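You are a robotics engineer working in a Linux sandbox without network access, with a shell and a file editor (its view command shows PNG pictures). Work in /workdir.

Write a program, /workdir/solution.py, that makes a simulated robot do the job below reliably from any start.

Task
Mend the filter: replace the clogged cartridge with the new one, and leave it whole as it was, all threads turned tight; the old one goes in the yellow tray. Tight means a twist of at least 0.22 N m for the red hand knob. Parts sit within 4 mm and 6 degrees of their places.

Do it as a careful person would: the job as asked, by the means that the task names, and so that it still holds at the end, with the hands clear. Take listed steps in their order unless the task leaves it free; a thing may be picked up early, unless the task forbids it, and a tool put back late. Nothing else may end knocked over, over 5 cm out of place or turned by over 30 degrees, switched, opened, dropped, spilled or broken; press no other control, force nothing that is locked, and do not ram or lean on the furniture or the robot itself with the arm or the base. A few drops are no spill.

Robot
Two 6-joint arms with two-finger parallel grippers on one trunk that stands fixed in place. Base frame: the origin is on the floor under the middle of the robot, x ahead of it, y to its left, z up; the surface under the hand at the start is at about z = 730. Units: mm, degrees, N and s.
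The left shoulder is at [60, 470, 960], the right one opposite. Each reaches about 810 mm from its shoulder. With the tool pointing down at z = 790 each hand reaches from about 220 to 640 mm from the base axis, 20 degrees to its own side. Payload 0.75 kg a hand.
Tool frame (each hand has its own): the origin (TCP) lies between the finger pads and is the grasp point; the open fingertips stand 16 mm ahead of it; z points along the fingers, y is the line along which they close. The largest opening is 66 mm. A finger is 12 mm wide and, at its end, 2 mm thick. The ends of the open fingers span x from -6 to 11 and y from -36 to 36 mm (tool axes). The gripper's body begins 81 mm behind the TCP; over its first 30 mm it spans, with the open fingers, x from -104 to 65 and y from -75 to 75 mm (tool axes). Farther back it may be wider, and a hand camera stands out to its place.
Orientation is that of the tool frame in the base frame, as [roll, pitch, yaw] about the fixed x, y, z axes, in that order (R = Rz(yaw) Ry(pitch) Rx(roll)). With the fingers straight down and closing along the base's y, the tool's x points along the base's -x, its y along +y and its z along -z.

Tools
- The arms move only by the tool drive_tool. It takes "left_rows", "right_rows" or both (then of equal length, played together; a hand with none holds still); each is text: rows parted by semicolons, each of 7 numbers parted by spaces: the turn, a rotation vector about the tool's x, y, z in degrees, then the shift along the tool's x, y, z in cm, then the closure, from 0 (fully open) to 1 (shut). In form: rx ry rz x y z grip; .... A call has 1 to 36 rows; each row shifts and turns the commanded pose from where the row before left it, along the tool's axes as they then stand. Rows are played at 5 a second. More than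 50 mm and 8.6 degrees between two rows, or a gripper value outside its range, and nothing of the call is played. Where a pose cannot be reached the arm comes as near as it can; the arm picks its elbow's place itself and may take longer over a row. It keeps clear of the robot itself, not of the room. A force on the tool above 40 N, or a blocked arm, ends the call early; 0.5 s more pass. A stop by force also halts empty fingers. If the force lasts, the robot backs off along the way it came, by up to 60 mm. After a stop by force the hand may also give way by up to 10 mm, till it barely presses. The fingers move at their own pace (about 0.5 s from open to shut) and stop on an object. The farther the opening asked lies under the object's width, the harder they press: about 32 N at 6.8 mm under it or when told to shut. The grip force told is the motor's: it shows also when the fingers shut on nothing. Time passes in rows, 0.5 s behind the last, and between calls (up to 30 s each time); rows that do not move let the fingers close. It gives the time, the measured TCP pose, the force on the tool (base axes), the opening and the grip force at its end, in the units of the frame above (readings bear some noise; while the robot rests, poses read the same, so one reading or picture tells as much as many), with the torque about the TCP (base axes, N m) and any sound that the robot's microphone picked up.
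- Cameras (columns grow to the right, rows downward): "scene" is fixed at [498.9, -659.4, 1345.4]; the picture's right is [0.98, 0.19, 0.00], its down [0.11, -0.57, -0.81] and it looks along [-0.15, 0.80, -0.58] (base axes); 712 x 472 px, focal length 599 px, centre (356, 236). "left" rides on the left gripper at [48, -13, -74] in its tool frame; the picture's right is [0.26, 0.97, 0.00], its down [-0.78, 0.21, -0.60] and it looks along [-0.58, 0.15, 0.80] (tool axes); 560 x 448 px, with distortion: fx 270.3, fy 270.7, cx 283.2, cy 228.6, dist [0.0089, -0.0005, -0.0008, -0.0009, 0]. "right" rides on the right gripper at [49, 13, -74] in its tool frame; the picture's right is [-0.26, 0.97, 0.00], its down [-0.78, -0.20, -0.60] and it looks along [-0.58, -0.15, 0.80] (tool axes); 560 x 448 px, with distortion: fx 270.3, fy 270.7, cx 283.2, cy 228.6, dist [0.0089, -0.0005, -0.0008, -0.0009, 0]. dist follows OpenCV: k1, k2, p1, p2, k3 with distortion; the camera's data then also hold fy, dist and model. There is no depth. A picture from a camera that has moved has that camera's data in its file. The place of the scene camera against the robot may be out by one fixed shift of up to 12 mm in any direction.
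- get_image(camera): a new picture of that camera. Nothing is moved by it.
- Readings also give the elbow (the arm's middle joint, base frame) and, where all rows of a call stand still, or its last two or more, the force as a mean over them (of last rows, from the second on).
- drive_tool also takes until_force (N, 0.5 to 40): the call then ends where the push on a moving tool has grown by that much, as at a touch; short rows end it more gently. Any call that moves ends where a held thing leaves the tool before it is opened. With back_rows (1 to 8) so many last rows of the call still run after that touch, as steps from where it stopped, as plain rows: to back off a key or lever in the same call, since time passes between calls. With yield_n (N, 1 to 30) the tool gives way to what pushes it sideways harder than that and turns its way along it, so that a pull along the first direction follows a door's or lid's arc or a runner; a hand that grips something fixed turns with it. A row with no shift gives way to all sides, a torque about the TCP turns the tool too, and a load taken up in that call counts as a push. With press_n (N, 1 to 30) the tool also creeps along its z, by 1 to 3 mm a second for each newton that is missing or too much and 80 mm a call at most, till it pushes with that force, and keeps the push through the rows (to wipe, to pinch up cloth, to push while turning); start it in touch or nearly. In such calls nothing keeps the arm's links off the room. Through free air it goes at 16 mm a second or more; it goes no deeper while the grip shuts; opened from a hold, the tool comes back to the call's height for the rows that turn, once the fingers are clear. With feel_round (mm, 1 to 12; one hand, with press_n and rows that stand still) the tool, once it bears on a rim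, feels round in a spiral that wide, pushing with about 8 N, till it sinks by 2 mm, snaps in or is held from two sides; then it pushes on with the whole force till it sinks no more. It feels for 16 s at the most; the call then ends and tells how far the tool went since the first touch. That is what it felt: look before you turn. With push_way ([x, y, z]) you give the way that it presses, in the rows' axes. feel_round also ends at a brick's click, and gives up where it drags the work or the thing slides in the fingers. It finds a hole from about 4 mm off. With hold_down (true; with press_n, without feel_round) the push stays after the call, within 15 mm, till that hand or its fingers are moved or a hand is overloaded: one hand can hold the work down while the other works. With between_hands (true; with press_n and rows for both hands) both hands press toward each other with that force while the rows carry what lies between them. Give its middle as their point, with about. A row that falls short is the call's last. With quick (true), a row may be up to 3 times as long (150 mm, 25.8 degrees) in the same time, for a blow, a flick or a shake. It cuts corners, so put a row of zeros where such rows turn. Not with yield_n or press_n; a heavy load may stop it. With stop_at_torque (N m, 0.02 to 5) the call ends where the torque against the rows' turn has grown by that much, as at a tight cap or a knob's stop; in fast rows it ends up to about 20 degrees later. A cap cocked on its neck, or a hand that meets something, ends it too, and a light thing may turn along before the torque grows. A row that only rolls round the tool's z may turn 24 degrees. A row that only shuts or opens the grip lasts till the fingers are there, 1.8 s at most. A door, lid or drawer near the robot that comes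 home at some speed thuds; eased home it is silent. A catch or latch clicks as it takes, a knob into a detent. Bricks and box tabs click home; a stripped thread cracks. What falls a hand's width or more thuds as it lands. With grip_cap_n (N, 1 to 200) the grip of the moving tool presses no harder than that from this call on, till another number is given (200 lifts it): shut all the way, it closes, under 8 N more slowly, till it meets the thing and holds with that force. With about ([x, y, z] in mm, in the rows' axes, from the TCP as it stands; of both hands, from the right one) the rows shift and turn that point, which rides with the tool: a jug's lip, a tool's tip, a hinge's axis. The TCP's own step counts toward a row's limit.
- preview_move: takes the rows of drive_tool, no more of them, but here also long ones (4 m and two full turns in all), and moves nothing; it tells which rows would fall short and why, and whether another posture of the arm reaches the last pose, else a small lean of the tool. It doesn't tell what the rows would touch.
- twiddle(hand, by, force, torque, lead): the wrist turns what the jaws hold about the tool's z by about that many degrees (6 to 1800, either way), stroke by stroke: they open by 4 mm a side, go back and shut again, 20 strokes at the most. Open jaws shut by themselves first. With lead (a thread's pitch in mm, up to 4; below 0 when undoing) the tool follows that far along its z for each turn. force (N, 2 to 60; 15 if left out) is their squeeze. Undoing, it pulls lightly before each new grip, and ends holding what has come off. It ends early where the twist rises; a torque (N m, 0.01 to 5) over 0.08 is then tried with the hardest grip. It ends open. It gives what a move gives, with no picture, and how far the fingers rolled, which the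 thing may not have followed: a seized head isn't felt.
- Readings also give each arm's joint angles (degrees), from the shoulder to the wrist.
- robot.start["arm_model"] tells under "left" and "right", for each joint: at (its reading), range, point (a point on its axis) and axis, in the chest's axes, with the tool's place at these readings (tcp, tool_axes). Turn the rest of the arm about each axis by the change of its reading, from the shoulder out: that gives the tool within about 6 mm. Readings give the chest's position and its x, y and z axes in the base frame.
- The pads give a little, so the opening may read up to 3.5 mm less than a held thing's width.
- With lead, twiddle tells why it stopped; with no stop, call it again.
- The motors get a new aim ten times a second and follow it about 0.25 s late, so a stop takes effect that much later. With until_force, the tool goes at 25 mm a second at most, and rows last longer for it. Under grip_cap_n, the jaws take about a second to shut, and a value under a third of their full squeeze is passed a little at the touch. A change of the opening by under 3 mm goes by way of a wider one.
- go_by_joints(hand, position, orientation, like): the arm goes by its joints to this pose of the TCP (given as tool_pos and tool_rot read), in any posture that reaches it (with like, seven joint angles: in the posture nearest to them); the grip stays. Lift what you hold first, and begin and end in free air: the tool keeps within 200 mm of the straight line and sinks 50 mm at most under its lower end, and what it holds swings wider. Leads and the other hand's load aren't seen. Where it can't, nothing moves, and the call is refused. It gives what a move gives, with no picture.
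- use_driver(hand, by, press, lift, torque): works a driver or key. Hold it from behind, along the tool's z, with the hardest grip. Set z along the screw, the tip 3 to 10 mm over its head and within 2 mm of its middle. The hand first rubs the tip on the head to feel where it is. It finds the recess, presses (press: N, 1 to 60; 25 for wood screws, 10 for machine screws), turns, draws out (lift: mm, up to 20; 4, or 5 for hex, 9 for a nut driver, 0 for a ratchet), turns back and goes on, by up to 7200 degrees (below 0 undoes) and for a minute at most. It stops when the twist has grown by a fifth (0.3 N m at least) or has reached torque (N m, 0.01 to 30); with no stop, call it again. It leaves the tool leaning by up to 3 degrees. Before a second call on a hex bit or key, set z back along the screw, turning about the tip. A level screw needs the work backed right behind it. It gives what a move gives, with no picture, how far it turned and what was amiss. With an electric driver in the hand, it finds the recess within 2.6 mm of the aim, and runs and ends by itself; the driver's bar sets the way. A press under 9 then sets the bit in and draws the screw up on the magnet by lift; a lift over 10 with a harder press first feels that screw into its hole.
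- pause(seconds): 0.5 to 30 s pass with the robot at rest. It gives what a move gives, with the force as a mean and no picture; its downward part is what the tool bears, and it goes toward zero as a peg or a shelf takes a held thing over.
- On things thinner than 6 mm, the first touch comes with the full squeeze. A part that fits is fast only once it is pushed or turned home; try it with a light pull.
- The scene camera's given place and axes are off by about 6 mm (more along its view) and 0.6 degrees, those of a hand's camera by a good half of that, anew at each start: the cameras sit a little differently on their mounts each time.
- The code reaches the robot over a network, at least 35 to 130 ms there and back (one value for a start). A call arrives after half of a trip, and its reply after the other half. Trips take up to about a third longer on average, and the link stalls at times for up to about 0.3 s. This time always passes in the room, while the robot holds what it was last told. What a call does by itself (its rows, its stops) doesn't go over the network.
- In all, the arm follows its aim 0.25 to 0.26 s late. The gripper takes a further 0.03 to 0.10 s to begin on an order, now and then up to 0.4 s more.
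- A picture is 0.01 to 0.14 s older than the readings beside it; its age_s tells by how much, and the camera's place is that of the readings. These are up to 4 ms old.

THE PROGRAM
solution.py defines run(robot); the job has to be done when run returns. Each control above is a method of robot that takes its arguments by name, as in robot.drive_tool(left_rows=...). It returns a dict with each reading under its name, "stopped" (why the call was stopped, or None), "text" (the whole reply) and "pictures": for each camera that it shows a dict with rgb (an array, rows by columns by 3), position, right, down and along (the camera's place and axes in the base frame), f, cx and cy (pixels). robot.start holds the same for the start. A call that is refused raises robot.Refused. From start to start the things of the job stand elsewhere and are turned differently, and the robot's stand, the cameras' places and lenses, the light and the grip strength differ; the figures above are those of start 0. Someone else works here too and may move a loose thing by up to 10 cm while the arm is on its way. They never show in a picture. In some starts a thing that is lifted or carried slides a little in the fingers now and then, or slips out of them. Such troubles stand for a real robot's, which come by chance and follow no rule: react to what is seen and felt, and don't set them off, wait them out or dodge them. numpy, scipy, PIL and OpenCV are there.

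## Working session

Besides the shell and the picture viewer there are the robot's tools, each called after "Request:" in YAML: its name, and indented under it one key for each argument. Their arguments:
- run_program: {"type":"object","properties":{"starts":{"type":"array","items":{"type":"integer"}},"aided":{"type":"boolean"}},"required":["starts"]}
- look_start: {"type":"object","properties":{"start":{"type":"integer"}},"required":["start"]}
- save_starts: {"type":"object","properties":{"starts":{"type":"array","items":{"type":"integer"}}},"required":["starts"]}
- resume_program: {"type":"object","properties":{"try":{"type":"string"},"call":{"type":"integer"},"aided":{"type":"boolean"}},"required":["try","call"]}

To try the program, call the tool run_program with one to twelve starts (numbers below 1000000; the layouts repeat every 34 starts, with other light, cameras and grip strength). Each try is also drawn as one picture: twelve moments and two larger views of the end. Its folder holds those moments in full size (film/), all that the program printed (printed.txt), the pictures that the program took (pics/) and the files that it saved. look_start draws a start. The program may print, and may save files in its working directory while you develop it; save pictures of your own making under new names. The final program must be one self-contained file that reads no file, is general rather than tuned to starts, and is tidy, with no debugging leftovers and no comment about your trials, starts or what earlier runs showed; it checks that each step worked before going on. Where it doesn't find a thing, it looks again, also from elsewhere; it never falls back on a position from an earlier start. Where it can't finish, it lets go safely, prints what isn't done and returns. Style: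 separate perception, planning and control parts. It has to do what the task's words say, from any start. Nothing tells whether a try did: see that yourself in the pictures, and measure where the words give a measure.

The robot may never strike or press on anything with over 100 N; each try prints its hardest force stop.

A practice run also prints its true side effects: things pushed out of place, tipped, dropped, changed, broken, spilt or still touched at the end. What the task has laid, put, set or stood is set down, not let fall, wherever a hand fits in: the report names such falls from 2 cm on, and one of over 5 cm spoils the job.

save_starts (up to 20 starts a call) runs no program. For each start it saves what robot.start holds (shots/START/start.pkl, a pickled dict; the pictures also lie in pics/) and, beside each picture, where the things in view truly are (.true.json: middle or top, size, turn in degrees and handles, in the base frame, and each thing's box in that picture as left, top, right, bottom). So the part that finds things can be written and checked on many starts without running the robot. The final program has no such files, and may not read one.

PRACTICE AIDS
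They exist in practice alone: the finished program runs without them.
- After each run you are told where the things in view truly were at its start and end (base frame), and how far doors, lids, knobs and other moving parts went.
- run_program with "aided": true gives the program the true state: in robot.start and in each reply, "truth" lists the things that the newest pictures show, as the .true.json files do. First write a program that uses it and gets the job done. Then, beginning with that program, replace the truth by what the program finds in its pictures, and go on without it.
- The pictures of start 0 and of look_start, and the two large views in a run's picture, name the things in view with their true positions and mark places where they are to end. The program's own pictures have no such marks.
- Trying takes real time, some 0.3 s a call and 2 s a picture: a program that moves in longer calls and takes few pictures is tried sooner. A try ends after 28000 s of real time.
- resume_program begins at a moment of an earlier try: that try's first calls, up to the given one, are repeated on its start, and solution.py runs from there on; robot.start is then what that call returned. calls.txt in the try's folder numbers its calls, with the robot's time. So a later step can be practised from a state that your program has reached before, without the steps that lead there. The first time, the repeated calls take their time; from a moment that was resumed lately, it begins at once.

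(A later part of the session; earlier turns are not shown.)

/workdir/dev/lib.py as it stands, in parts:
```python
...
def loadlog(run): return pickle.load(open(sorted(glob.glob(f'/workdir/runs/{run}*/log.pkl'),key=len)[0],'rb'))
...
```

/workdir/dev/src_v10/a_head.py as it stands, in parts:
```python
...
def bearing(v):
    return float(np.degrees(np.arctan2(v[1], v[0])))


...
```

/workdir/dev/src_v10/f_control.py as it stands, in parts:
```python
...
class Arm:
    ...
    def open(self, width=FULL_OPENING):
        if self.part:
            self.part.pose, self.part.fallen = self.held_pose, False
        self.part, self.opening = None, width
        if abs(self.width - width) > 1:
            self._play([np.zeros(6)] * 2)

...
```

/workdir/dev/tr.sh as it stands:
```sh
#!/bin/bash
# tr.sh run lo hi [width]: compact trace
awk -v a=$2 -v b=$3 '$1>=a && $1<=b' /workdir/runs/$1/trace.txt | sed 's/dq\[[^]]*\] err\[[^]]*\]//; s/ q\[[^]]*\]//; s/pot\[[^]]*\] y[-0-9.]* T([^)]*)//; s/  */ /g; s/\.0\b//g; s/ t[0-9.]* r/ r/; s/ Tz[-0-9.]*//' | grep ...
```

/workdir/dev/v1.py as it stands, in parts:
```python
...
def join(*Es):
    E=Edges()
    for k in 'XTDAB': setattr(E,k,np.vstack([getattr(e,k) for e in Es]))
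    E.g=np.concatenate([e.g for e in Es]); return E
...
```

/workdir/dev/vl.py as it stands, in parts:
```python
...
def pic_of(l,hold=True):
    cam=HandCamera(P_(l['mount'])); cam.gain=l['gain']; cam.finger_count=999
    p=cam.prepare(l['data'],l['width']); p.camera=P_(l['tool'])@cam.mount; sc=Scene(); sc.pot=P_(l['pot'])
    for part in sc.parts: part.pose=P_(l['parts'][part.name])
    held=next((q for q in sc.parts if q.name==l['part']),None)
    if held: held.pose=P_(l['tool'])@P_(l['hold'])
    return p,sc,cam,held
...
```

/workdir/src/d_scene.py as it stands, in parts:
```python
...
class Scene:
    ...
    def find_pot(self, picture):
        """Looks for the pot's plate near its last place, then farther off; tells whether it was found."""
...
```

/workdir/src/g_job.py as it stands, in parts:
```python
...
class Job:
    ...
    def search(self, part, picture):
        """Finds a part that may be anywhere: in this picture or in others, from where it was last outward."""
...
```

```bash
cd /workdir && python3 - <<'E'
import glob,re,numpy as np
rows=[]
for f in sorted(glob.glob('runs/0[23]*/trace.txt')):
    r=f.split('/')[1]
    if int(r[:3])<21 or int(r[:3])>38: continue
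    els=[]
    for line in open(f):
        m=re.match(r'(\d+) ([lr]) t[\d.]+ r\d+ p\[(.*?)\] q\[(.*?)\]',line)
        if m:
            q=np.array(m[4].split(),float); els.append((q[2],int(m[1])))
    low=sorted(e for e in els if e[0]<24)
    if low: print(r,len(low),[f'{e:.0f}@{n}' for e,n in low[:9]])
E
for r in 357 352 356; do echo $r; grep -E "!!!|== (start_thread|run_down|fit|take_off|discard|screw_on|thread_on|unscrew)" runs/038_start$r/trace.txt | cut -c1-50 | tr '\n' ';'; echo; done
```

```text
021_start42 3 ['22@34', '23@195', '23@224']
021_start43 1 ['24@4']
021_start64 1 ['18@5']
025_start44 1 ['23@154']
027_start106 25 ['2@322', '12@264', '12@283', '14@247', '14@260', '14@245', '14@270', '14@239', '14@299']
027_start114 1 ['24@4']
028_start144 1 ['20@36']
029_start246 1 ['23@32']
029_start247 1 ['22@4']
038_start348 1 ['22@37']
038_start352 2 ['22@4', '24@415']
038_start356 1 ['24@5']
038_start363 1 ['18@5']
357
3 == take_off knob;11 == unscrew right;73 == take_off hood;86 == discard_old;86 == take_off old cartridge ;115 == fit new cartridge;125 == thread_on right ;133 == fit hood;147 == thread_on right ;154 == screw_on_knob;161 == start_thread right;163 == thread_on right ;174 == run_down right;
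352
3 == take_off knob;9 == unscrew right;76 == take_off hood;88 == discard_old;88 == take_off old cartridge ;109 !!! put the old cartridge in the tray: the old;117 == discard_old;124 !!! put the old cartridge in the tray: the old;130 == discard_old;170 == fit new cartridge;180 == thread_on right ;191 == fit hood;199 == thread_on right ;208 == screw_on_knob;214 == start_thread right;216 == thread_on right ;227 == run_down right;
356
3 == take_off knob;11 == unscrew left;68 == take_off hood;80 == discard_old;95 == fit new cartridge;120 == thread_on left ;128 == fit hood;136 == thread_on left ;146 == screw_on_knob;152 == start_thread left;155 == thread_on left ;167 == run_down left;
```

```bash
cd /workdir && dev/tr.sh 038_start357 160 331 130 | grep -v "regrip\|w52\.[0-9] tilt\|follow knob True.*XX" | awk '{print}' | cut -c1-125 | head -210
```

```text
160 r r3 p[ -90.6 -220.2 762.4] F[-0.3 -1.1 -0.4] w36.9 tilt[-0.2 0.1] 
160 == lift_off right
161 r r8 p[ -89.6 -219.3 792.9] F[-0.7 0. -1.7] w36.9 held[ -89.5 -219.1 772.3][ 0. -0.4] 
161 == start_thread right
161 == bring_over_stud right
162 r r21 p[ 2.2 -1.2 911.4] F[6.4 9.1 1.9] w36.9 held[ 3.4 0.1 890.9][-3.3 -3.5] 
163 look r 1 b83/92 pl21/21 pot[4.9 1.4] y1.5 hold[ 0.5 -0.1 -0. ] lean-0.5,-0 mid[ 3.5 -0.1 903.2] 
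163 find_pot False [ 4.9 1.4 742. ] y1.5 
163 == thread_on right 
164 look r 1 b82/91 pl21/21 pot[5. 1.4] y1.4 hold[ 0.5 -0.1 -0. ] lean-0.7,-0.1 mid[ 3.5 -0.1 903.3] 
164 stud [ 5. 1.2 742. ] play [-0.2 -0.5 -0. ]
165 r r4 p[ 4.4 0. 916.1] F[-4.2 -6. -1.9] w36.9 held[ 6.3 1.9 896.3][-4.5 -4.1] 
166 r r4 p[ 5.2 -0.8 906.7] F[ 8.1 10.1 1.7] w36.9 held[ 6.7 1.1 886.9][-3.3 -4.2] 
167 r r4 p[ 3.4 -0.3 912.8] F[-7. -9.9 -3. ] w36.9 held[ 4.8 1.7 893. ][-2.9 -4.5] 
168 r r4 p[ 5.6 0. 909.4] F[-5.9 -6.7 -2.7] w36.9 held[ 7.2 2. 889.6][-3.6 -4.5] 
169 r r4 p[ 4.1 0.3 909.1] F[7. 9.1 2.6] w36.9 held[ 5.6 2.4 889.3][-3.2 -4.5] 
170 r r4 p[ 3.5 -0.3 906.6] F[6.8 9.4 1.4] w36.9 held[ 4.8 1.6 886.8][-2.8 -4.3] 
171 r r5 p[ 2.9 -0.3 901.3] F[-2. -3.1 3.6] w36.9 held[ 4.1 1.4 881.5][-2.5 -3.7] 
172 r r16 p[ 3.9 0.5 897.6] F[ 8.9 10.5 11.4] w37 held[ 4.9 2.4 877.8][-2.5 -3.9] {'grip': 14} 
172 == comes_free right
173 r r6 p[ 3.5 0.2 897.9] F[11.5 15.8 -6.4] w36.7 held[ 4.5 2.1 878.1][-2.5 -4. ] 
174 r r1 p[ 3.5 0.2 897.7] F[-10.1 -12.4 -11.4] w36.7 held[ 4.5 2.1 877.9][-2.5 -4. ] 
174 == run_down right
175 r r2 p[ 4.1 0.7 901.2] F[-6.1 -8.1 -2.9] w51.7 tilt[2.4 3.5] 
176 r r16 p[ 4.6 1.9 904.3] F[3.5 5.1 1.4] w51.7 tilt[2.5 3.9] 
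177 look r 1 b71/71 pl30/30 pot[4.8 1.3] y1.5 
177 follow knob True [ 4.4 1.1 891.3] tilt0 
178 r r4 p[ 4.8 -0. 894. ] F[ 0.1 -0.7 -1.7] w51.7 tilt[3. 3.5] 
179 r r4 p[ 5.8 4. 907.7] F[4.9 7.2 2.5] w51.7 tilt[3.5 4.8] 
180 r r4 p[ 4.5 1.8 903.1] F[-4.7 -5.2 -1.9] w51.7 tilt[3. 4.1] 
181 r r4 p[ 3.7 -0.3 891.1] F[ 8.3 11.5 1.3] w51.7 tilt[2.8 3.4] 
182 r r4 p[ 5.6 2.2 904.8] F[2.6 3.8 0.8] w51.7 tilt[3.3 4.2] 
183 r r4 p[ 4.4 1.2 897.8] F[6. 8.8 1.4] w51.7 tilt[2.9 3.9] 
184 r r3 p[ 4.5 1. 897.3] F[-2.7 -3.7 -0.4] w36.9 tilt[2.9 3.9] 
185 r r3 p[ 4.5 1.1 897.2] F[ -8.7 -12. 0.1] w36.9 held[ 4.2 1.3 879.2][ 0.8 -0.7] 
186 r r16 p[ 4.3 0.7 891.6] F[4.9 4. 5.9] w36.5 held[ 4.6 0.4 873.6][-1. 1.1] {'grip': 14, 'stop_at_torque': 0.1} 
187 r r1 p[ 4.1 0.6 891.7] F[ -9.5 -11.5 -2.7] w36.1 held[ 4.3 0.2 873.7][-0.8 1.3] 
190 look r 1 b57/57 pl21/21 pot[4.9 1.2] y1.4 
190 follow knob True [ 4.4 1.1 890.6] tilt0 
193 r r3 p[ 3.2 0.1 900.3] F[-3.1 -4.8 -3.1] w37 tilt[3.1 3.9] 
194 r r3 p[ 3.3 0.2 900.3] F[-7.3 -9.7 -0.7] w37 held[ 4.2 1.5 878.5][ 1. -1.3] 
195 r r16 p[ 3.3 0.2 900.1] F[-10.8 -15.7 -0.3] w37.2 held[ 4.3 1.3 878.4][-1. 0.8] {'grip': 14, 'stop_at_torque': 0.1} 
196 r r1 p[ 3.5 0.4 900.2] F[3.9 3.5 3.2] w37 held[ 4.4 1.4 878.4][-0.8 1.2] 
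199 look r 1 b74/74 pl26/26 pot[4.8 1.3] y1.5 
199 follow knob True [ 4.3 1.3 889.1] tilt0 
201 r r3 p[ 5.2 1.2 896.7] F[7.3 8. 1.9] w36.9 tilt[2.9 3.7] 
202 r r3 p[ 5.2 1.2 896.6] F[ -8.5 -13.3 0.5] w36.9 held[ 4.3 1.3 877. ][ 0.9 -1.5] 
203 r r16 p[ 3.8 0.9 891.2] F[ 1.5 0.3 10.4] w36.9 held[ 3.7 -0.2 871.6][-0.6 1. ] {'grip': 14, 'stop_at_torque': 0.1} 
204 r r1 p[ 3.5 0.8 891.1] F[ -8.3 -11.9 -4.5] w36.5 held[ 3.4 -0.3 871.5][-0.5 1.1] 
207 look r 1 b63/63 pl26/26 pot[4.9 1.6] y1.4 
207 follow knob True [ 4.3 1.4 888.2] tilt0 
209 r r3 p[ 4.5 1.2 896.1] F[ -7.4 -11.8 -5. ] w36.9 tilt[2.8 3.8] 
210 r r3 p[ 4.8 1.4 895.9] F[-11.3 -14.9 3. ] w36.9 held[ 4.5 1.6 876. ][ 1. -0.7] 
211 r r16 p[ 5.2 -3.8 889. ] F[-3.9 -6.2 0.8] w34.8 held[ 5.5 -1.3 869.2][-0.9 -7. ] {'grip': 14, 'stop_at_torque': 0.1} stop
212 r r2 p[ 5.9 -3.4 893.3] F[-1. -1.5 0.3] w51.7 tilt[2.2 2.9] 
213 r r6 p[ 6.4 -3. 889.7] F[2.9 3.4 1.5] w51.7 tilt[2.3 2.8] 
214 look r 1 b73/73 pl28/28 pot[5. 1.6] y1.4 
214 follow knob True [ 4.5 1.5 887.7] tilt0 
215 r r5 p[ 5.7 1.5 894.5] F[ 8.1 10.7 0.9] w51.7 tilt[3. 4.4] 
216 r r4 p[ 5.6 1.9 898.3] F[4. 6.2 0.6] w51.7 tilt[3.2 4.5] 
217 r r4 p[ 6. 2.6 900.7] F[-1.9 -3.1 -0.7] w51.7 tilt[3.5 4.6] 
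218 r r4 p[ 3.7 2.2 895.7] F[-3.5 -3.7 -1.5] w51.7 tilt[2.9 4.1] 
219 r r4 p[ 4.4 0.1 893.9] F[-4.5 -6.2 -2.7] w51.7 tilt[2.9 3.7] 
220 r r4 p[ 6.5 3.8 904.1] F[-4.2 -5.4 -1.3] w51.7 tilt[3.7 4.7] 
221 r r3 p[ 7.2 3.4 904.2] F[2.4 1.9 1.2] w35.7 tilt[3.7 4.7] 
222 r r3 p[ 7.3 3.5 904.1] F[ 0.1 -0.6 10.2] w35.7 held[ 4.6 1.6 875.6][ 0.6 -0.6] 
223 r r16 p[ 11.1 -2.1 902.5] F[ 0.2 0.9 -0.2] w34.8 held[ 7.1 1.6 874.3][ 1.9 -5.5] {'grip': 14, 'stop_at_torque': 0.1} stop
223 == tighten right 0.013951852301309815
224 r r2 p[ 11.1 -2.1 902.5] F[-2.4 -3.4 -0.8] w34.2 held[ 7.1 1.6 874.3][ 1.7 -5.6] 
225 r r2 p[ 11.1 -2.4 902.5] F[-1.1 -2.3 -0.1] w34.2 held[ 7.2 1.5 874.3][ 1.7 -5.6] 
226 r r2 p[ 11. -2.6 902.5] F[-4.7 -6.2 0. ] w34.2 held[ 7.1 1.4 874.3][ 1.7 -5.7] 
227 r r2 p[ 11. -2.9 902.2] F[-3.6 -7.1 -0.6] w34.2 held[ 7.2 1.3 874.1][ 1.6 -5.9] 
230 look r 1 b49/50 pl36/37 pot[5.1 1.5] y1.4 
230 follow knob True [ 4.4 1.5 887.5] tilt0 
235 r r3 p[ 4.6 1.1 895.4] F[7. 9.2 8.3] w37 tilt[3.2 4. ] 
236 r r3 p[ 4.5 1.2 895.4] F[ -8. -11.5 0.9] w37 held[ 4.1 2. 875.4][ 1. -2.4] 
237 r r15 p[ 3.6 1.2 890.4] F[0.4 1.8 3.8] w37 held[ 4. 0.8 870.4][-1.1 0.7] {'grip': 14, 'stop_at_torque': 0.1} 
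238 r r1 p[ 3.5 1.1 890.4] F[ -7.6 -11.4 -1.4] w36.9 held[ 3.9 0.7 870.5][-1.1 0.8] 
239 r r2 p[ 3.2 0.8 891.6] F[-6.1 -9.3 -2.4] w51.9 tilt[2.6 3.2] 
240 r r16 p[ 3.9 1.9 893.9] F[2.2 2.9 2.3] w51.9 tilt[2.7 3.6] 
241 look r 1 b66/66 pl24/24 pot[5. 1.9] y1.4 
241 follow knob True [ 4.5 1.8 886.6] tilt0 
242 r r3 p[ 4.3 1.3 893.8] F[-3.8 -5.2 -0.2] w36.9 tilt[2.8 3.6] 
243 r r3 p[ 4.4 1.4 893.7] F[ 1.6 1.7 11.5] w36.9 held[ 4.5 2. 874.5][ 0.8 -1.3] 
244 r r66 p[ 4.9 0.5 889.6] F[-5.6 -8.3 0.1] w37 held[ 4.9 2. 870.4][ 1.1 -5. ] {'grip': 14, 'stop_at_torque': 0.1} stopped i
244 == tighten right 0.015721182102024143
245 r r2 p[ 5.1 0.4 889.4] F[ 6.9 10.6 9.2] w36.7 held[ 5.1 2. 870.3][ 1. -5.2] 
246 r r2 p[ 5.1 0.4 889.5] F[ 6.7 10.4 7.2] w36.7 held[ 5.1 2. 870.3][ 0.9 -5.2] 
247 r r2 p[ 5.1 0.3 889.4] F[5.1 7.5 6.2] w36.7 held[ 5.2 1.9 870.3][ 0.8 -5.3] 
248 r r2 p[ 5. 0.2 889.5] F[0.1 0.1 0.5] w36.7 held[ 5.1 1.8 870.4][ 0.7 -5.4] 
249 r r2 p[ 5. 0.2 889.4] F[-1. -2. -0.2] w36.7 held[ 5.1 1.9 870.3][ 0.7 -5.5] 
250 r r2 p[ 5.3 0.1 889.5] F[5.1 7.3 6.6] w36.7 held[ 5.5 1.8 870.4][ 0.5 -5.6] 
251 r r2 p[ 5.2 -0. 889.5] F[3. 3.1 2.6] w36.7 held[ 5.4 1.7 870.4][ 0.4 -5.7] 
252 r r2 p[ 5.2 -0.2 889.5] F[-2.8 -4.3 0.3] w36.7 held[ 5.4 1.5 870.4][ 0.4 -5.8] 
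253 r r2 p[ 5.2 -0.3 889.6] F[-1.9 -3.5 0.8] w36.5 held[ 5.4 1.5 870.4][ 0.4 -6. ] 
254 r r2 p[ 5.1 -0.4 889.6] F[ -7.3 -11.6 0.2] w36.5 held[ 5.3 1.4 870.5][ 0.3 -6.1] 
255 r r2 p[ 5.2 -0.4 889.5] F[-3.9 -6.5 -0.7] w36.5 held[ 5.4 1.4 870.4][ 0.2 -6.2] 
256 r r2 p[ 5.2 -0.4 889.5] F[-3.6 -5.2 0.4] w36.5 held[ 5.4 1.4 870.4][ 0.2 -6.3] 
257 r r2 p[ 5.2 -0.3 889.5] F[2.6 3.8 5. ] w36.5 held[ 5.4 1.6 870.4][ 0. -6.3] 
258 r r2 p[ 5.2 -0.4 889.5] F[4.7 4.4 6. ] w36.5 held[ 5.5 1.5 870.4][-0.1 -6.4] 
259 r r2 p[ 5.1 -0.4 889.5] F[ 8.3 11. 8.9] w36.5 held[ 5.4 1.5 870.4][-0.3 -6.5] 
260 r r2 p[ 5. -0.5 889.5] F[ 9.6 11. 8.7] w36.5 held[ 5.4 1.4 870.4][-0.6 -6.7] 
261 r r2 p[ 4.9 -0.7 889.6] F[-5.4 -9.2 -0.6] w36.5 held[ 5.4 1.3 870.5][-0.7 -6.8] 
262 r r2 p[ 4.8 -0.7 889.5] F[-2.7 -6. 0.7] w36.5 held[ 5.3 1.3 870.4][-0.8 -7. ] 
263 r r2 p[ 4.6 -0.8 889.6] F[-5.8 -9.4 -0.7] w36.5 held[ 5.1 1.2 870.6][-0.8 -6.9] 
264 r r2 p[ 4.8 -0.7 889.5] F[3.8 3.8 3. ] w36.5 held[ 5.3 1.3 870.5][-1. -6.9] 
265 r r2 p[ 4.7 -0.7 889.5] F[-3.3 -5.1 0.7] w36.5 held[ 5.2 1.3 870.5][-1.1 -7. ] 
266 r r2 p[ 4.5 -0.8 889.5] F[ -9.6 -13.3 0.1] w36.5 held[ 5.1 1.2 870.5][-1.2 -7. ] 
267 r r2 p[ 4.6 -0.7 889.6] F[-2.6 -4.6 0.4] w36.5 held[ 5.2 1.3 870.5][-1.3 -7.1] 
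268 r r2 p[ 4.5 -0.8 889.5] F[-5.7 -8. -0.8] w36.5 held[ 5.1 1.3 870.5][-1.5 -7.2] 
271 look r 1 b81/81 pl19/19 pot[5.1 2.1] y1.4 
271 follow knob True [ 4.5 2. 886.2] tilt0 
277 r r3 p[ 4.5 1.6 894.8] F[ 0.4 -0.1 1.4] w36.9 tilt[3.2 4.2] 
278 r r3 p[ 4.5 1.7 894.7] F[-11.2 -14.7 2.6] w36.9 held[ 4.4 2.1 874.1][ 0.9 -0.5] 
279 r r68 p[ 7.3 -1.1 889.6] F[-4.7 -6.9 0. ] w36.1 held[ 7. 0.9 869.1][ 1.5 -5.9] {'grip': 14, 'stop_at_torque': 0.1} stoppe
279 == tighten right 0.018277731339185446
280 r r2 p[ 7.4 -1.1 889.5] F[ 7.8 10.2 8.9] w35.7 held[ 7.2 0.9 869.1][ 1.3 -6. ] 
281 r r2 p[ 7.5 -1.2 889.5] F[6.3 8.5 7.5] w35.7 held[ 7.3 0.8 869. ][ 1.2 -6.1] 
282 r r2 p[ 7.8 -1.5 889.5] F[6. 7.3 7.1] w35.5 held[ 7.7 0.6 869. ][ 1.1 -6.2] 
283 r r2 p[ 7.6 -1.5 889.8] F[-4.9 -8.3 -0.5] w35.5 held[ 7.4 0.6 869.4][ 1.1 -6.3] 
284 r r2 p[ 7.6 -1.6 889.7] F[-2.5 -4. 1.2] w35.5 held[ 7.5 0.5 869.3][ 1. -6.4] 
285 r r2 p[ 7.5 -1.7 889.8] F[ -7.8 -12.7 0. ] w35.5 held[ 7.4 0.4 869.4][ 0.9 -6.5] 
286 r r2 p[ 7.3 -1.8 889.9] F[ -8.8 -12.6 -0.4] w35.5 held[ 7.2 0.4 869.4][ 0.9 -6.5] 
287 r r2 p[ 7.2 -1.9 889.8] F[ -9.9 -13.9 -0.6] w35.5 held[ 7.1 0.3 869.3][ 0.8 -6.6] 
288 r r2 p[ 7.2 -2. 889.7] F[-1.9 -3.1 0.4] w35.5 held[ 7.2 0.2 869.3][ 0.6 -6.8] 
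289 r r2 p[ 7.2 -2. 889.5] F[-0.9 -1.5 1.4] w35.5 held[ 7.2 0.3 869.1][ 0.5 -6.9] 
290 r r2 p[ 7. -2.2 889.6] F[ -8.4 -11.5 -0.7] w35.5 held[ 7.1 0.1 869.1][ 0.4 -7.1] 
291 r r2 p[ 7. -2.1 889.5] F[-4.1 -4.8 0.8] w35.5 held[ 7.1 0.2 869. ][ 0.3 -7.1] 
292 r r2 p[ 6.8 -2.3 889.6] F[-3.8 -4.4 -0.1] w35.5 held[ 6.9 0.1 869.1][ 0.1 -7.3] 
293 r r2 p[ 6.7 -2.7 889.6] F[-11. -14.4 -1.5] w35.5 held[ 6.9 -0.3 869.1][ 0. -7.2] 
294 r r2 p[ 6.8 -2.6 889.5] F[3.8 5.3 6.8] w35.5 held[ 7. -0.2 869.1][ 0. -7.4] 
295 r r2 p[ 6.5 -2.8 889.6] F[-11. -14. 0.7] w35.5 held[ 6.7 -0.4 869.1][-0.2 -7.5] 
296 r r2 p[ 6.7 -2.6 889.5] F[4.1 5.1 8.2] w35.5 held[ 6.9 -0.1 869.1][-0.3 -7.6] 
297 r r2 p[ 6.6 -2.6 889.4] F[3.6 4.7 8.6] w35.5 held[ 6.9 -0.1 869. ][-0.5 -7.7] 
298 r r2 p[ 6.5 -2.6 889.4] F[3. 5.5 9.5] w35.3 held[ 6.8 -0.1 869. ][-0.6 -7.7] 
299 r r2 p[ 6.3 -2.7 889.4] F[1.4 2.1 5.6] w35.3 held[ 6.7 -0.1 869. ][-0.8 -7.8] 
300 r r2 p[ 6.2 -2.7 889.4] F[2. 2.6 7.1] w35.3 held[ 6.6 -0.1 869. ][-0.9 -7.9] 
301 r r2 p[ 6. -2.4 889.4] F[5.4 7.2 8.7] w35.3 held[ 6.5 0.2 869. ][-1.1 -8.1] 
302 r r2 p[ 5.6 -2.6 889.5] F[-10.2 -15.9 -0.9] w35.3 held[ 6.1 0. 869.1][-1.3 -8. ] 
303 r r2 p[ 5.7 -2.4 889.4] F[1.3 2.4 5.6] w35.3 held[ 6.3 0.2 869. ][-1.5 -8.1] 
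306 look r 1 b79/79 pl23/23 pot[5.5 2.3] y1.3 
306 follow knob True [ 5. 2.4 885.9] tilt0 
313 r r3 p[ 4.6 2.1 893.3] F[ -6.6 -11. -2.2] w36.9 tilt[3.1 4.1] 
314 r r3 p[ 4.8 2.3 893.1] F[-7.3 -9.9 5.8] w36.9 held[ 5. 2.9 873.7][ 0.5 -0.7] 
315 r r69 p[ 7.4 1.2 889.6] F[-6.9 -9.9 0.4] w35.9 held[ 7.3 2.6 870.2][ 1.8 -4.1] {'grip': 14, 'stop_at_torque': 0.1} stoppe
315 == tighten right 0.014731237846506302
316 r r2 p[ 7.4 1.2 889.6] F[ -8.6 -13. -1.6] w35.5 held[ 7.3 2.5 870.2][ 1.9 -4. ] 
317 r r2 p[ 7.6 1.2 889.5] F[7.5 9.6 8.9] w35.5 held[ 7.5 2.5 870.1][ 1.8 -4.1] 
318 r r2 p[ 7.6 1.1 889.4] F[ 7.8 10.3 8.7] w35.5 held[ 7.6 2.5 870.1][ 1.6 -4.4] 
319 r r2 p[ 7.4 1. 889.5] F[-2.8 -3.3 0.8] w35.5 held[ 7.4 2.4 870.2][ 1.6 -4.6] 
320 r r2 p[ 7.4 0.8 889.5] F[-2.7 -3.4 0.5] w35.5 held[ 7.4 2.3 870.2][ 1.5 -4.7] 
321 r r2 p[ 7.4 0.7 889.5] F[-3.3 -4.4 0.1] w35.5 held[ 7.4 2.2 870.2][ 1.6 -4.9] 
322 r r2 p[ 7.2 0.5 889.3] F[ -8.6 -12.3 -0.4] w35.5 held[ 7.1 2. 870. ][ 1.6 -5. ] 
323 r r2 p[ 7.2 0.5 889.3] F[-2.8 -5.5 -0.6] w35.5 held[ 7.2 2. 870. ][ 1.4 -5.1] 
324 r r2 p[ 7.2 0.4 889.4] F[ 0.2 -0.8 0.4] w35.5 held[ 7.2 1.9 870. ][ 1.6 -5.1] 
325 r r2 p[ 7.3 0.4 889.2] F[0.6 1.8 4.8] w35.5 held[ 7.3 2. 869.9][ 1.5 -5.2] 
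326 r r2 p[ 7.4 0.4 889.3] F[6.3 9.5 8.2] w35.5 held[ 7.5 2. 870. ][ 1.3 -5.6] 
327 r r2 p[ 6.8 1.3 890.4] F[-1.8 -2.5 -0.7] w65.5 tilt[3.3 4. ] 
328 r r7 p[ 6.1 -2.9 921.6] F[6.7 8. 2.7] w65.5 tilt[3. 3.6] 
329 look r 1 b127/136 pl21/29 pot[5.6 2.1] y1.3 
329 follow knob True [ 5.1 2.6 885.4] tilt0 
329 == clear_hands
330 r r19 p[ -83.1 -120. 1059.3] F[-1.2 -2.6 -2.7] w65.5 tilt[10.1 17.6] 
331 look r 1 b189/221 pl62/66 pot[5.2 2.5] y1.3 
```

```bash
cd /workdir && python3 - <<'E'
import glob,re,numpy as np
for f in sorted(glob.glob('runs/038*/trace.txt'))+sorted(glob.glob('runs/029*/trace.txt')):
    r=f.split('/')[1]; on=False; out=[]; prev=None; tw=None; knob=0
    for line in open(f):
        if '== run_down' in line: on=True
        if not on: continue
        k=re.search(r'follow knob True \[(.*?)\]',line)
        if k: knob=float(k[1].split()[2])
        m=re.match(r'(\d+) ([lr]) t[\d.]+ r(\d+) p\[(.*?)\] q\[(.*?)\] F\[(.*?)\] Tz(\S+) w(\S+)',line)
        if '== tighten' in line: tw=[]; out.append(tw)
        if m:
            p=np.array(m[4].split(),float); q=np.array(m[5].split(),float)
            if 'stop_at_torque' in line:
                out.append(f"k{knob-885:.1f} {prev-885:.0f}>{p[2]-885:.0f}"+('S' if 'stopped' in line else '')); tw=None; el=q[2]
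            elif tw is not None and m[3]=='2' and float(m[8])<45: tw.append(int(round(-100*float(m[7]))))
            prev=p[2]
    if out: print(r,f'el{el:.0f}',*[o if isinstance(o,str) else 'T('+' '.join(map(str,o))+')' for o in out],f'end k{knob-885:.1f}',sep=' | ')
E
```

```text
038_start310 | el48 | k5.9 14>12 | k5.1 12>11 | k3.8 12>11 | k2.9 11>10 | k1.9 8>7 | k0.8 10>7S | T(11 16 20 23 22 28 29 33) | end k-1.0
038_start341 | el52 | k6.6 13>12 | k5.6 12>11 | k4.2 12>11 | k3.2 11>10 | k1.9 9>8 | k0.8 6>5S | T(17 20 24 26 35 35) | end k-1.1
038_start342 | el48 | k6.6 16>14 | k5.4 13>12 | k4.4 14>13 | k3.2 14>12 | k2.1 12>10 | k0.8 11>9S | T(21 23 25 29 33) | end k-0.1
038_start344 | el48 | k5.8 14>13 | k4.9 14>13 | k3.6 13>12 | k2.8 10>9 | k1.7 10>8 | k0.5 8>6S | T(18 23 27 29 35) | end k-1.1
038_start347 | el50 | k6.5 15>14 | k5.4 15>14 | k4.4 12>11 | k3.2 11>9 | k2.0 10>8 | k0.9 8>7S | T(20 28 23 30 31 38) | end k0.1
038_start348 | el35 | k6.2 14>9 | k5.0 10>7 | k4.1 18>12 | k2.7 8>4 | k1.9 9>5 | k0.6 10>4S | T(9 11 19 29 36) | end k-0.9
038_start351 | el52 | k6.2 13>12 | k5.2 11>10 | k4.2 14>12 | k2.8 12>10 | k2.0 10>8 | k0.7 8>6S | T(16 21 24 27 28 35) | end k-1.0
038_start352 | el35 | k6.5 6>4S | k5.7 12>10 | k4.9 15>5 | k3.6 10>8 | k2.8 11>8 | k1.7 11>4S | T(7 4 8 5) | k1.1 7>4S | T(4 8 1 14 5 13 13 22 20 11 9 7 6 9 6 9 5 6 10 7 6 7 5 8) | k0.8 6>5S | T(9 14 4 6 6 6 16 8 6 17 5 7 6 7 11 3 6 4 2 6 10 9 9 9) | k0.7 4>4S | T(9 4 5 14 23 11 10 11 11 11 7 17 14 10 17 24 21 18 19 21 11 11 8 15) | k0.7 9>4S | T(10 12 16 18 18 18 25 22 19 25 23 30 31 40) | end k-0.7
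038_start356 | el36 | k6.8 16>9 | k5.7 16>15 | k4.3 14>7 | k3.4 14>10 | k2.3 11>4S | T(4 9 5 4) | k1.7 6>4S | T(5 5 2 5) | k1.0 6>4S | T(16 29 27 30 34) | end k0.0
038_start357 | el35 | k6.3 12>7 | k5.6 15>15 | k4.1 12>6 | k3.2 11>4S | k2.7 19>18S | T(5 9 10 5) | k2.5 10>5 | k1.6 9>5S | T(7 12 15 13 20 24 21 29 21 7 3 6 2 11 15 26 13 7 4 6 12 9 7 8) | k1.2 10>5S | T(5 19 21 11 12 10 5 11 14 13 14 12 23 9 7 11 9 5 10 7 10 7 6 10) | k0.9 8>5S | T(11 9 9 16 16 19 12 15 15 24 35) | end k0.4
038_start367 | el50 | k6.6 16>13 | k5.5 13>10 | k4.4 12>11 | k3.2 11>9 | k2.1 12>8 | k1.0 9>4S | T(20 21 26 26 34 37) | end k-0.1
029_start238 | el53 | k6.5 14>14 | k5.5 14>13 | k4.1 13>12 | k3.2 13>12 | k2.0 10>9 | k1.1 9>9S | T(20 23 27 32 37) | end k-1.1
029_start239 | el53 | k6.2 13>13 | k5.1 12>12 | k4.1 12>11 | k2.8 13>12 | k1.7 8>7 | k0.4 8>8S | T(17 18 22 21 25 33 33) | end k-0.6
029_start240 | el48 | k6.6 12>12 | k5.5 13>12 | k4.0 14>13 | k2.9 13>13 | k1.8 9>9 | k0.7 11>10S | T(18 25 22 33 32) | end k0.4
029_start242 | el49 | k5.8 15>14 | k4.6 14>13 | k3.7 12>11 | k2.6 12>11 | k1.3 9>8 | k0.5 8>8S | T(14 21 21 29 29 31 13 11 17 10 15 23 33 33) | end k-0.7
029_start245 | el51 | k6.4 13>13 | k5.3 15>14 | k4.3 13>12 | k2.9 13>12 | k1.8 10>9 | k0.7 11>10S | T(20 26 28 28 33 39) | end k0.4
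029_start246 | el36 | k6.1 15>14 | k5.1 15>14 | k3.8 13>12 | k2.9 10>10 | k1.8 9>9 | k0.7 8>8S | T(19 24 27 29 30 33) | end k0.0
029_start247 | el35 | k6.5 16>14 | k5.2 14>13 | k4.0 11>11 | k2.9 13>12 | k1.8 11>10 | k0.8 11>11S | T(17 25 31 32 37) | end k-0.1
029_start248 | el69 | k6.4 14>14 | k5.1 14>14 | k4.0 13>12 | k3.0 13>11 | k1.7 10>9 | k0.7 10>9S | T(10 21 25 28 36) | end k-0.2
029_start251 | el70 | k6.5 16>15 | k5.3 14>13 | k4.3 13>12 | k3.0 13>13 | k1.9 9>8 | k1.0 9>9S | T(14 22 26 29 36) | end k-0.3
029_start259 | el51 | k6.7 15>14 | k5.6 13>13 | k4.3 13>12 | k3.2 12>12 | k2.0 10>9 | k1.0 11>11S | T(18 18 23 26 31 33) | end k0.0
029_start265 | el51 | k6.5 15>14 | k5.2 14>13 | k4.2 14>13 | k3.0 13>12 | k1.8 10>10 | k0.9 11>11S | T(13 19 22 26 33 33) | end k0.1
029_start270 | el80 | k6.8 14>14 | k5.5 16>15 | k4.5 13>12 | k3.3 12>11 | k2.2 12>11 | k1.0 11>10S | T(13 28 23 33 35) | end k0.3
```

```bash
cd /workdir && cat > dev/st.py <<'E'
import glob,re,sys,numpy as np
for pat in sys.argv[1:]:
  for f in sorted(glob.glob(f'/workdir/runs/{pat}*/trace.txt')):
    r=f.split('/')[-2]; on=False; out=[]; prev=None; tw=None; knob=0; pot=''; pots=[]; el=0; low=99; n=0; bad=0
    for line in open(f):
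        k=re.search(r'look . (\d) .*pot\[(.*?)\] y(\S+)',line)
        if k: pot=','.join(f'{float(v):.0f}' for v in k[2].split())+f'/{float(k[3]):.0f}'; bad+=k[1]=='0'
        if re.search(r'== (take_off hood|screw_on_knob|run_down|clear_hands)',line): pots.append(pot.replace('-0','0'))
        if '== run_down' in line: on=True
        m=re.match(r'(\d+) ([lr]) t[\d.]+ r(\d+) p\[(.*?)\] q\[(.*?)\] F\[(.*?)\] Tz(\S+) w(\S+)',line)
        if m: low=min(low,float(m[5].split()[2])); n=m[1]
        if not on: continue
        k=re.search(r'follow knob True \[(.*?)\]',line)
        if k: knob=float(k[1].split()[2])
        if '== tighten' in line: tw=[]; out.append(tw)
        if m:
            p=np.array(m[4].split(),float); q=np.array(m[5].split(),float)
            if 'stop_at_torque' in line:
                out.append(f"k{knob-885:.1f} {prev-885:.0f}>{p[2]-885:.0f}"+('S' if 'stopped' in line else '')); tw=None; el=q[2]
            elif tw is not None and m[3]=='2' and float(m[8])<45: tw.append(int(round(-100*float(m[7]))))
            prev=p[2]
    if sys.argv[0].endswith('st.py'): print(r,f'n{n} el{el:.0f} min{low:.0f} unloc{bad} pot',*pots,'|',*[o if isinstance(o,str) else 'T('+' '.join(map(str,o))+')' for o in out],f'end{knob-885:.1f}')
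    else: print(r,f'n{n} el{el:.0f} min{low:.0f} unloc{bad} pot',*pots)
E
cp dev/st.py dev/sp.py; python3 dev/sp.py 029 038 027 028 021
```

```text
029_start238 n199 el53 min46 unloc2 pot 0,0/0 0,0/0 0,0/0 0,0/0
029_start239 n230 el53 min46 unloc4 pot 0,0/0 0,0/0 -1,0/0 -1,0/0
029_start240 n197 el48 min44 unloc0 pot 0,0/0 0,-1/0 0,0/0 0,0/0
029_start242 n235 el49 min43 unloc4 pot 0,0/0 -2,1/-1 -1,1/0 -1,1/0
029_start245 n217 el51 min45 unloc3 pot 0,0/0 0,0/-1 0,0/0 0,0/0
029_start246 n234 el36 min23 unloc3 pot 0,0/0 0,0/0 0,0/0 0,0/0
029_start247 n217 el35 min22 unloc2 pot 0,0/0 0,0/0 0,0/0 0,0/0
029_start248 n221 el69 min55 unloc2 pot 0,0/0 0,0/0 -1,1/0 0,0/0
029_start251 n205 el70 min60 unloc1 pot 0,0/0 0,-1/0 0,0/0 0,0/0
029_start259 n201 el51 min42 unloc0 pot 0,-1/0 -1,0/0 0,0/0 -1,-1/0
029_start265 n193 el51 min44 unloc2 pot 0,-1/0 0,1/0 0,1/0 0,0/0
029_start270 n196 el80 min70 unloc1 pot 0,0/0 0,0/0 0,0/0 -1,0/-1
038_start310 n244 el48 min43 unloc5 pot 0,0/0 -2,1/-2 0,0/0 0,0/0
038_start341 n257 el52 min46 unloc5 pot 0,0/0 0,0/0 0,0/0 0,0/0 0,0/0
038_start342 n214 el48 min43 unloc1 pot 0,0/0 0,0/0 0,0/0 0,0/0
038_start344 n232 el48 min43 unloc1 pot 0,0/0 -2,1/-1 0,0/0 0,0/0
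038_start347 n215 el50 min43 unloc3 pot 0,0/0 0,0/0 0,0/0 0,0/0
038_start348 n259 el35 min22 unloc1 pot 0,-1/0 0,0/0 -1,0/0 0,0/0
038_start351 n228 el52 min46 unloc2 pot 0,0/0 0,1/0 0,0/0 0,0/0
038_start352 n417 el35 min22 unloc6 pot 0,0/0 -2,1/-1 0,0/0 0,1/0
038_start356 n273 el36 min24 unloc0 pot 0,-1/0 0,0/0 0,0/0 1,0/0
038_start357 n330 el35 min25 unloc2 pot -1,0/0 5,1/2 5,1/1 6,2/1
038_start363 n167 el0 min18 unloc6 pot 0,0/0
038_start367 n213 el50 min45 unloc1 pot 0,-1/0 -1,0/0 0,1/0 1,0/0
027_start105 n260 el49 min42 unloc2 pot 0,0/0 0,0/0 0,0/0 0,0/0
027_start106 n335 el0 min2 unloc27 pot 0,0/0 0,0/0 0,0/0 0,0/0 0,0/0
027_start111 n212 el36 min25 unloc0 pot 0,0/0 0,1/0 0,0/0 0,0/0
027_start114 n223 el35 min24 unloc1 pot 0,0/0 0,1/0 0,0/0 0,-1/0
027_start115 n228 el70 min58 unloc0 pot 0,0/0 0,0/0 0,0/0 -1,0/0
027_start123 n212 el50 min44 unloc0 pot 0,0/0 -1,0/0 0,0/0 0,0/0
027_start134 n244 el80 min68 unloc0 pot 0,-1/0 0,0/0 0,0/0 0,0/0 0,0/0 0,0/0
027_start136 n279 el53 min46 unloc1 pot 0,0/0 0,0/0 0,0/0 0,0/0 0,0/0 0,0/0 0,1/0 0,1/0
028_start106 n144 el0 min53 unloc2 pot 0,0/0
028_start136 n233 el53 min42 unloc0 pot 1,0/0 0,0/0 0,0/0 0,0/0 0,1/0
028_start137 n363 el0 min38 unloc3 pot 0,0/0 -1,0/0 -1,0/0
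028_start144 n275 el36 min20 unloc2 pot 0,-1/0 0,0/0 -1,0/0 0,0/0
028_start146 n228 el69 min56 unloc1 pot 0,-1/0 0,0/0 0,0/0 0,0/0 -1,0/0
028_start152 n269 el36 min25 unloc2 pot 0,0/0 0,0/0 0,0/0 0,1/1 0,0/0
028_start153 n367 el35 min24 unloc1 pot 0,1/0 0,0/0 0,-1/0 1,0/-1 0,-1/0 1,-2/-2
028_start163 n325 el0 min44 unloc23 pot 1,0/0 0,0/0
021_start35 n239 el52 min46 unloc2 pot 0,0/0 0,0/0 0,0/0 0,0/0
021_start38 n304 el48 min37 unloc2 pot 0,0/0 0,0/0 0,1/0 0,0/0 0,0/0 0,1/0
021_start41 n289 el50 min43 unloc2 pot 0,0/0 0,0/0 0,0/0 0,0/0
021_start42 n322 el35 min22 unloc1 pot 0,-1/0 0,0/0 0,0/0 0,0/0 0,0/0 -2,-2/-1
021_start43 n765 el0 min24 unloc4 pot -1,2/1 -1,1/0 0,1/0 0,1/1 0,1/0 0,1/0 0,1/0
021_start44 n149 el0 min54 unloc2 pot 0,0/0 0,0/0 0,-1/0
021_start61 n264 el53 min38 unloc3 pot 0,-1/0 3,6/4 3,6/4 4,6/5
021_start64 n249 el34 min18 unloc0 pot 0,0/0 0,0/0 0,0/0 0,0/0 0,0/0
```

```bash
cd /workdir && cat > dev/pe.py <<'E'
import sys; __name__='x'
exec(open('/workdir/dev/vl.py').read())
import os
for pat in sys.argv[1:]:
  for f in sorted(glob.glob(f'/workdir/runs/{pat}*/log.pkl')):
    r=f.split('/')[-2]; log,LL=loadlog(r); l=LL[-1]; p,sc,cam,held=pic_of(l); a=sc.pot.p[:2]; ok=sc.find_pot(p)
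    print(r,a,ok,sc.pot.p[:2],round(bearing(sc.pot.R[:,0]),1))
E
python3 dev/pe.py 029 030 031 038; ls runs | grep -E "^03[01]"; diff dev/src_v10/g_job.py src/g_job.py
```

```text
029_start238 [-0.08  0.25] True [-0.09  0.31] -0.0
029_start239 [-0.46  0.07] True [-0.43  0.11] 0.0
029_start240 [-0.37 -0.27] True [-0.39 -0.29] -0.2
029_start242 [-0.33  0.57] True [-0.32  0.56] -0.4
029_start245 [-0.7  -0.64] True [-0.71 -0.64] -0.4
029_start246 [-0.69 -0.44] True [-0.73 -0.43] -0.2
029_start247 [-0.16  0.68] True [-0.14  0.78] -0.1
029_start248 [-0.41 -0.04] True [-0.44 -0.08] -0.5
029_start251 [-0.39 -0.46] True [-0.42 -0.49] -0.2
029_start259 [-3.1  -1.85] True [-3.38 -1.99] -3.5
029_start265 [-0.06 -0.18] True [-0.09 -0.22] -0.0
029_start270 [-2.27 -0.61] True [-2.39 -0.67] -1.8
030_start259 [-0.01 -1.05] True [-0.04 -1.1 ] -0.2
031_start270 [-0.58 -0.57] True [-0.65 -0.65] -0.6
038_start310 [ 0.28 -0.11] True [ 0.28 -0.06] -0.4
038_start341 [-0.35 -0.16] True [-0.35 -0.14] 0.0
038_start342 [-0.13 -0.64] True [-0.16 -0.59] -0.2
038_start344 [0.08 0.46] True [0.09 0.47] -0.0
038_start347 [-0.38 -0.34] True [-0.39 -0.4 ] -0.2
038_start348 [-0.62 -0.5 ] True [-0.64 -0.55] -0.5
038_start351 [-0.04  0.12] True [-0.02  0.13] 0.0
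038_start352 [-0.19  0.89] True [-0.2   0.94] 0.1
038_start356 [ 0.56 -0.74] True [ 0.53 -0.85] -0.0
038_start357 [5.16 2.53] True [5.1  2.58] 1.4
038_start363 [-0.26 -0.1 ] False [-0.26 -0.1 ] -0.0
038_start367 [ 0.31 -0.84] True [ 0.27 -0.9 ] -0.2
030_start259
031_start270
9c9,10
< TIGHT, TIGHT_ENOUGH = 0.30, 0.25         # the twist aimed at, and the least that is accepted
---
> BEAR_DOWN = 2.0                         # a push that keeps the knob from lifting the pot as it runs down
> TIGHT, TIGHT_ENOUGH = 0.30, 0.25        # the twist aimed at, and the least that is accepted
361,362c362,365
<             free = arm.roll_to(-STROKE_END, 23 if rises[-1] > 2.3 else 5, grip=LIGHT_GRIP, stop_at_torque=0.1)
<             if not free and rises[-1] < 3 and self.tighten(arm, np.clip(np.mean(frictions), 0, 0.15)):
---
>             arm.lift(-BEAR_DOWN, free=False)
>             if arm.roll_to(-STROKE_END, 23 if rises[-1] > 2.3 else 5, grip=LIGHT_GRIP, stop_at_torque=0.1):
>                 arm.ease_off()
>             elif rises[-1] < 3 and self.tighten(arm, np.clip(np.mean(frictions), 0, 0.15)):
```

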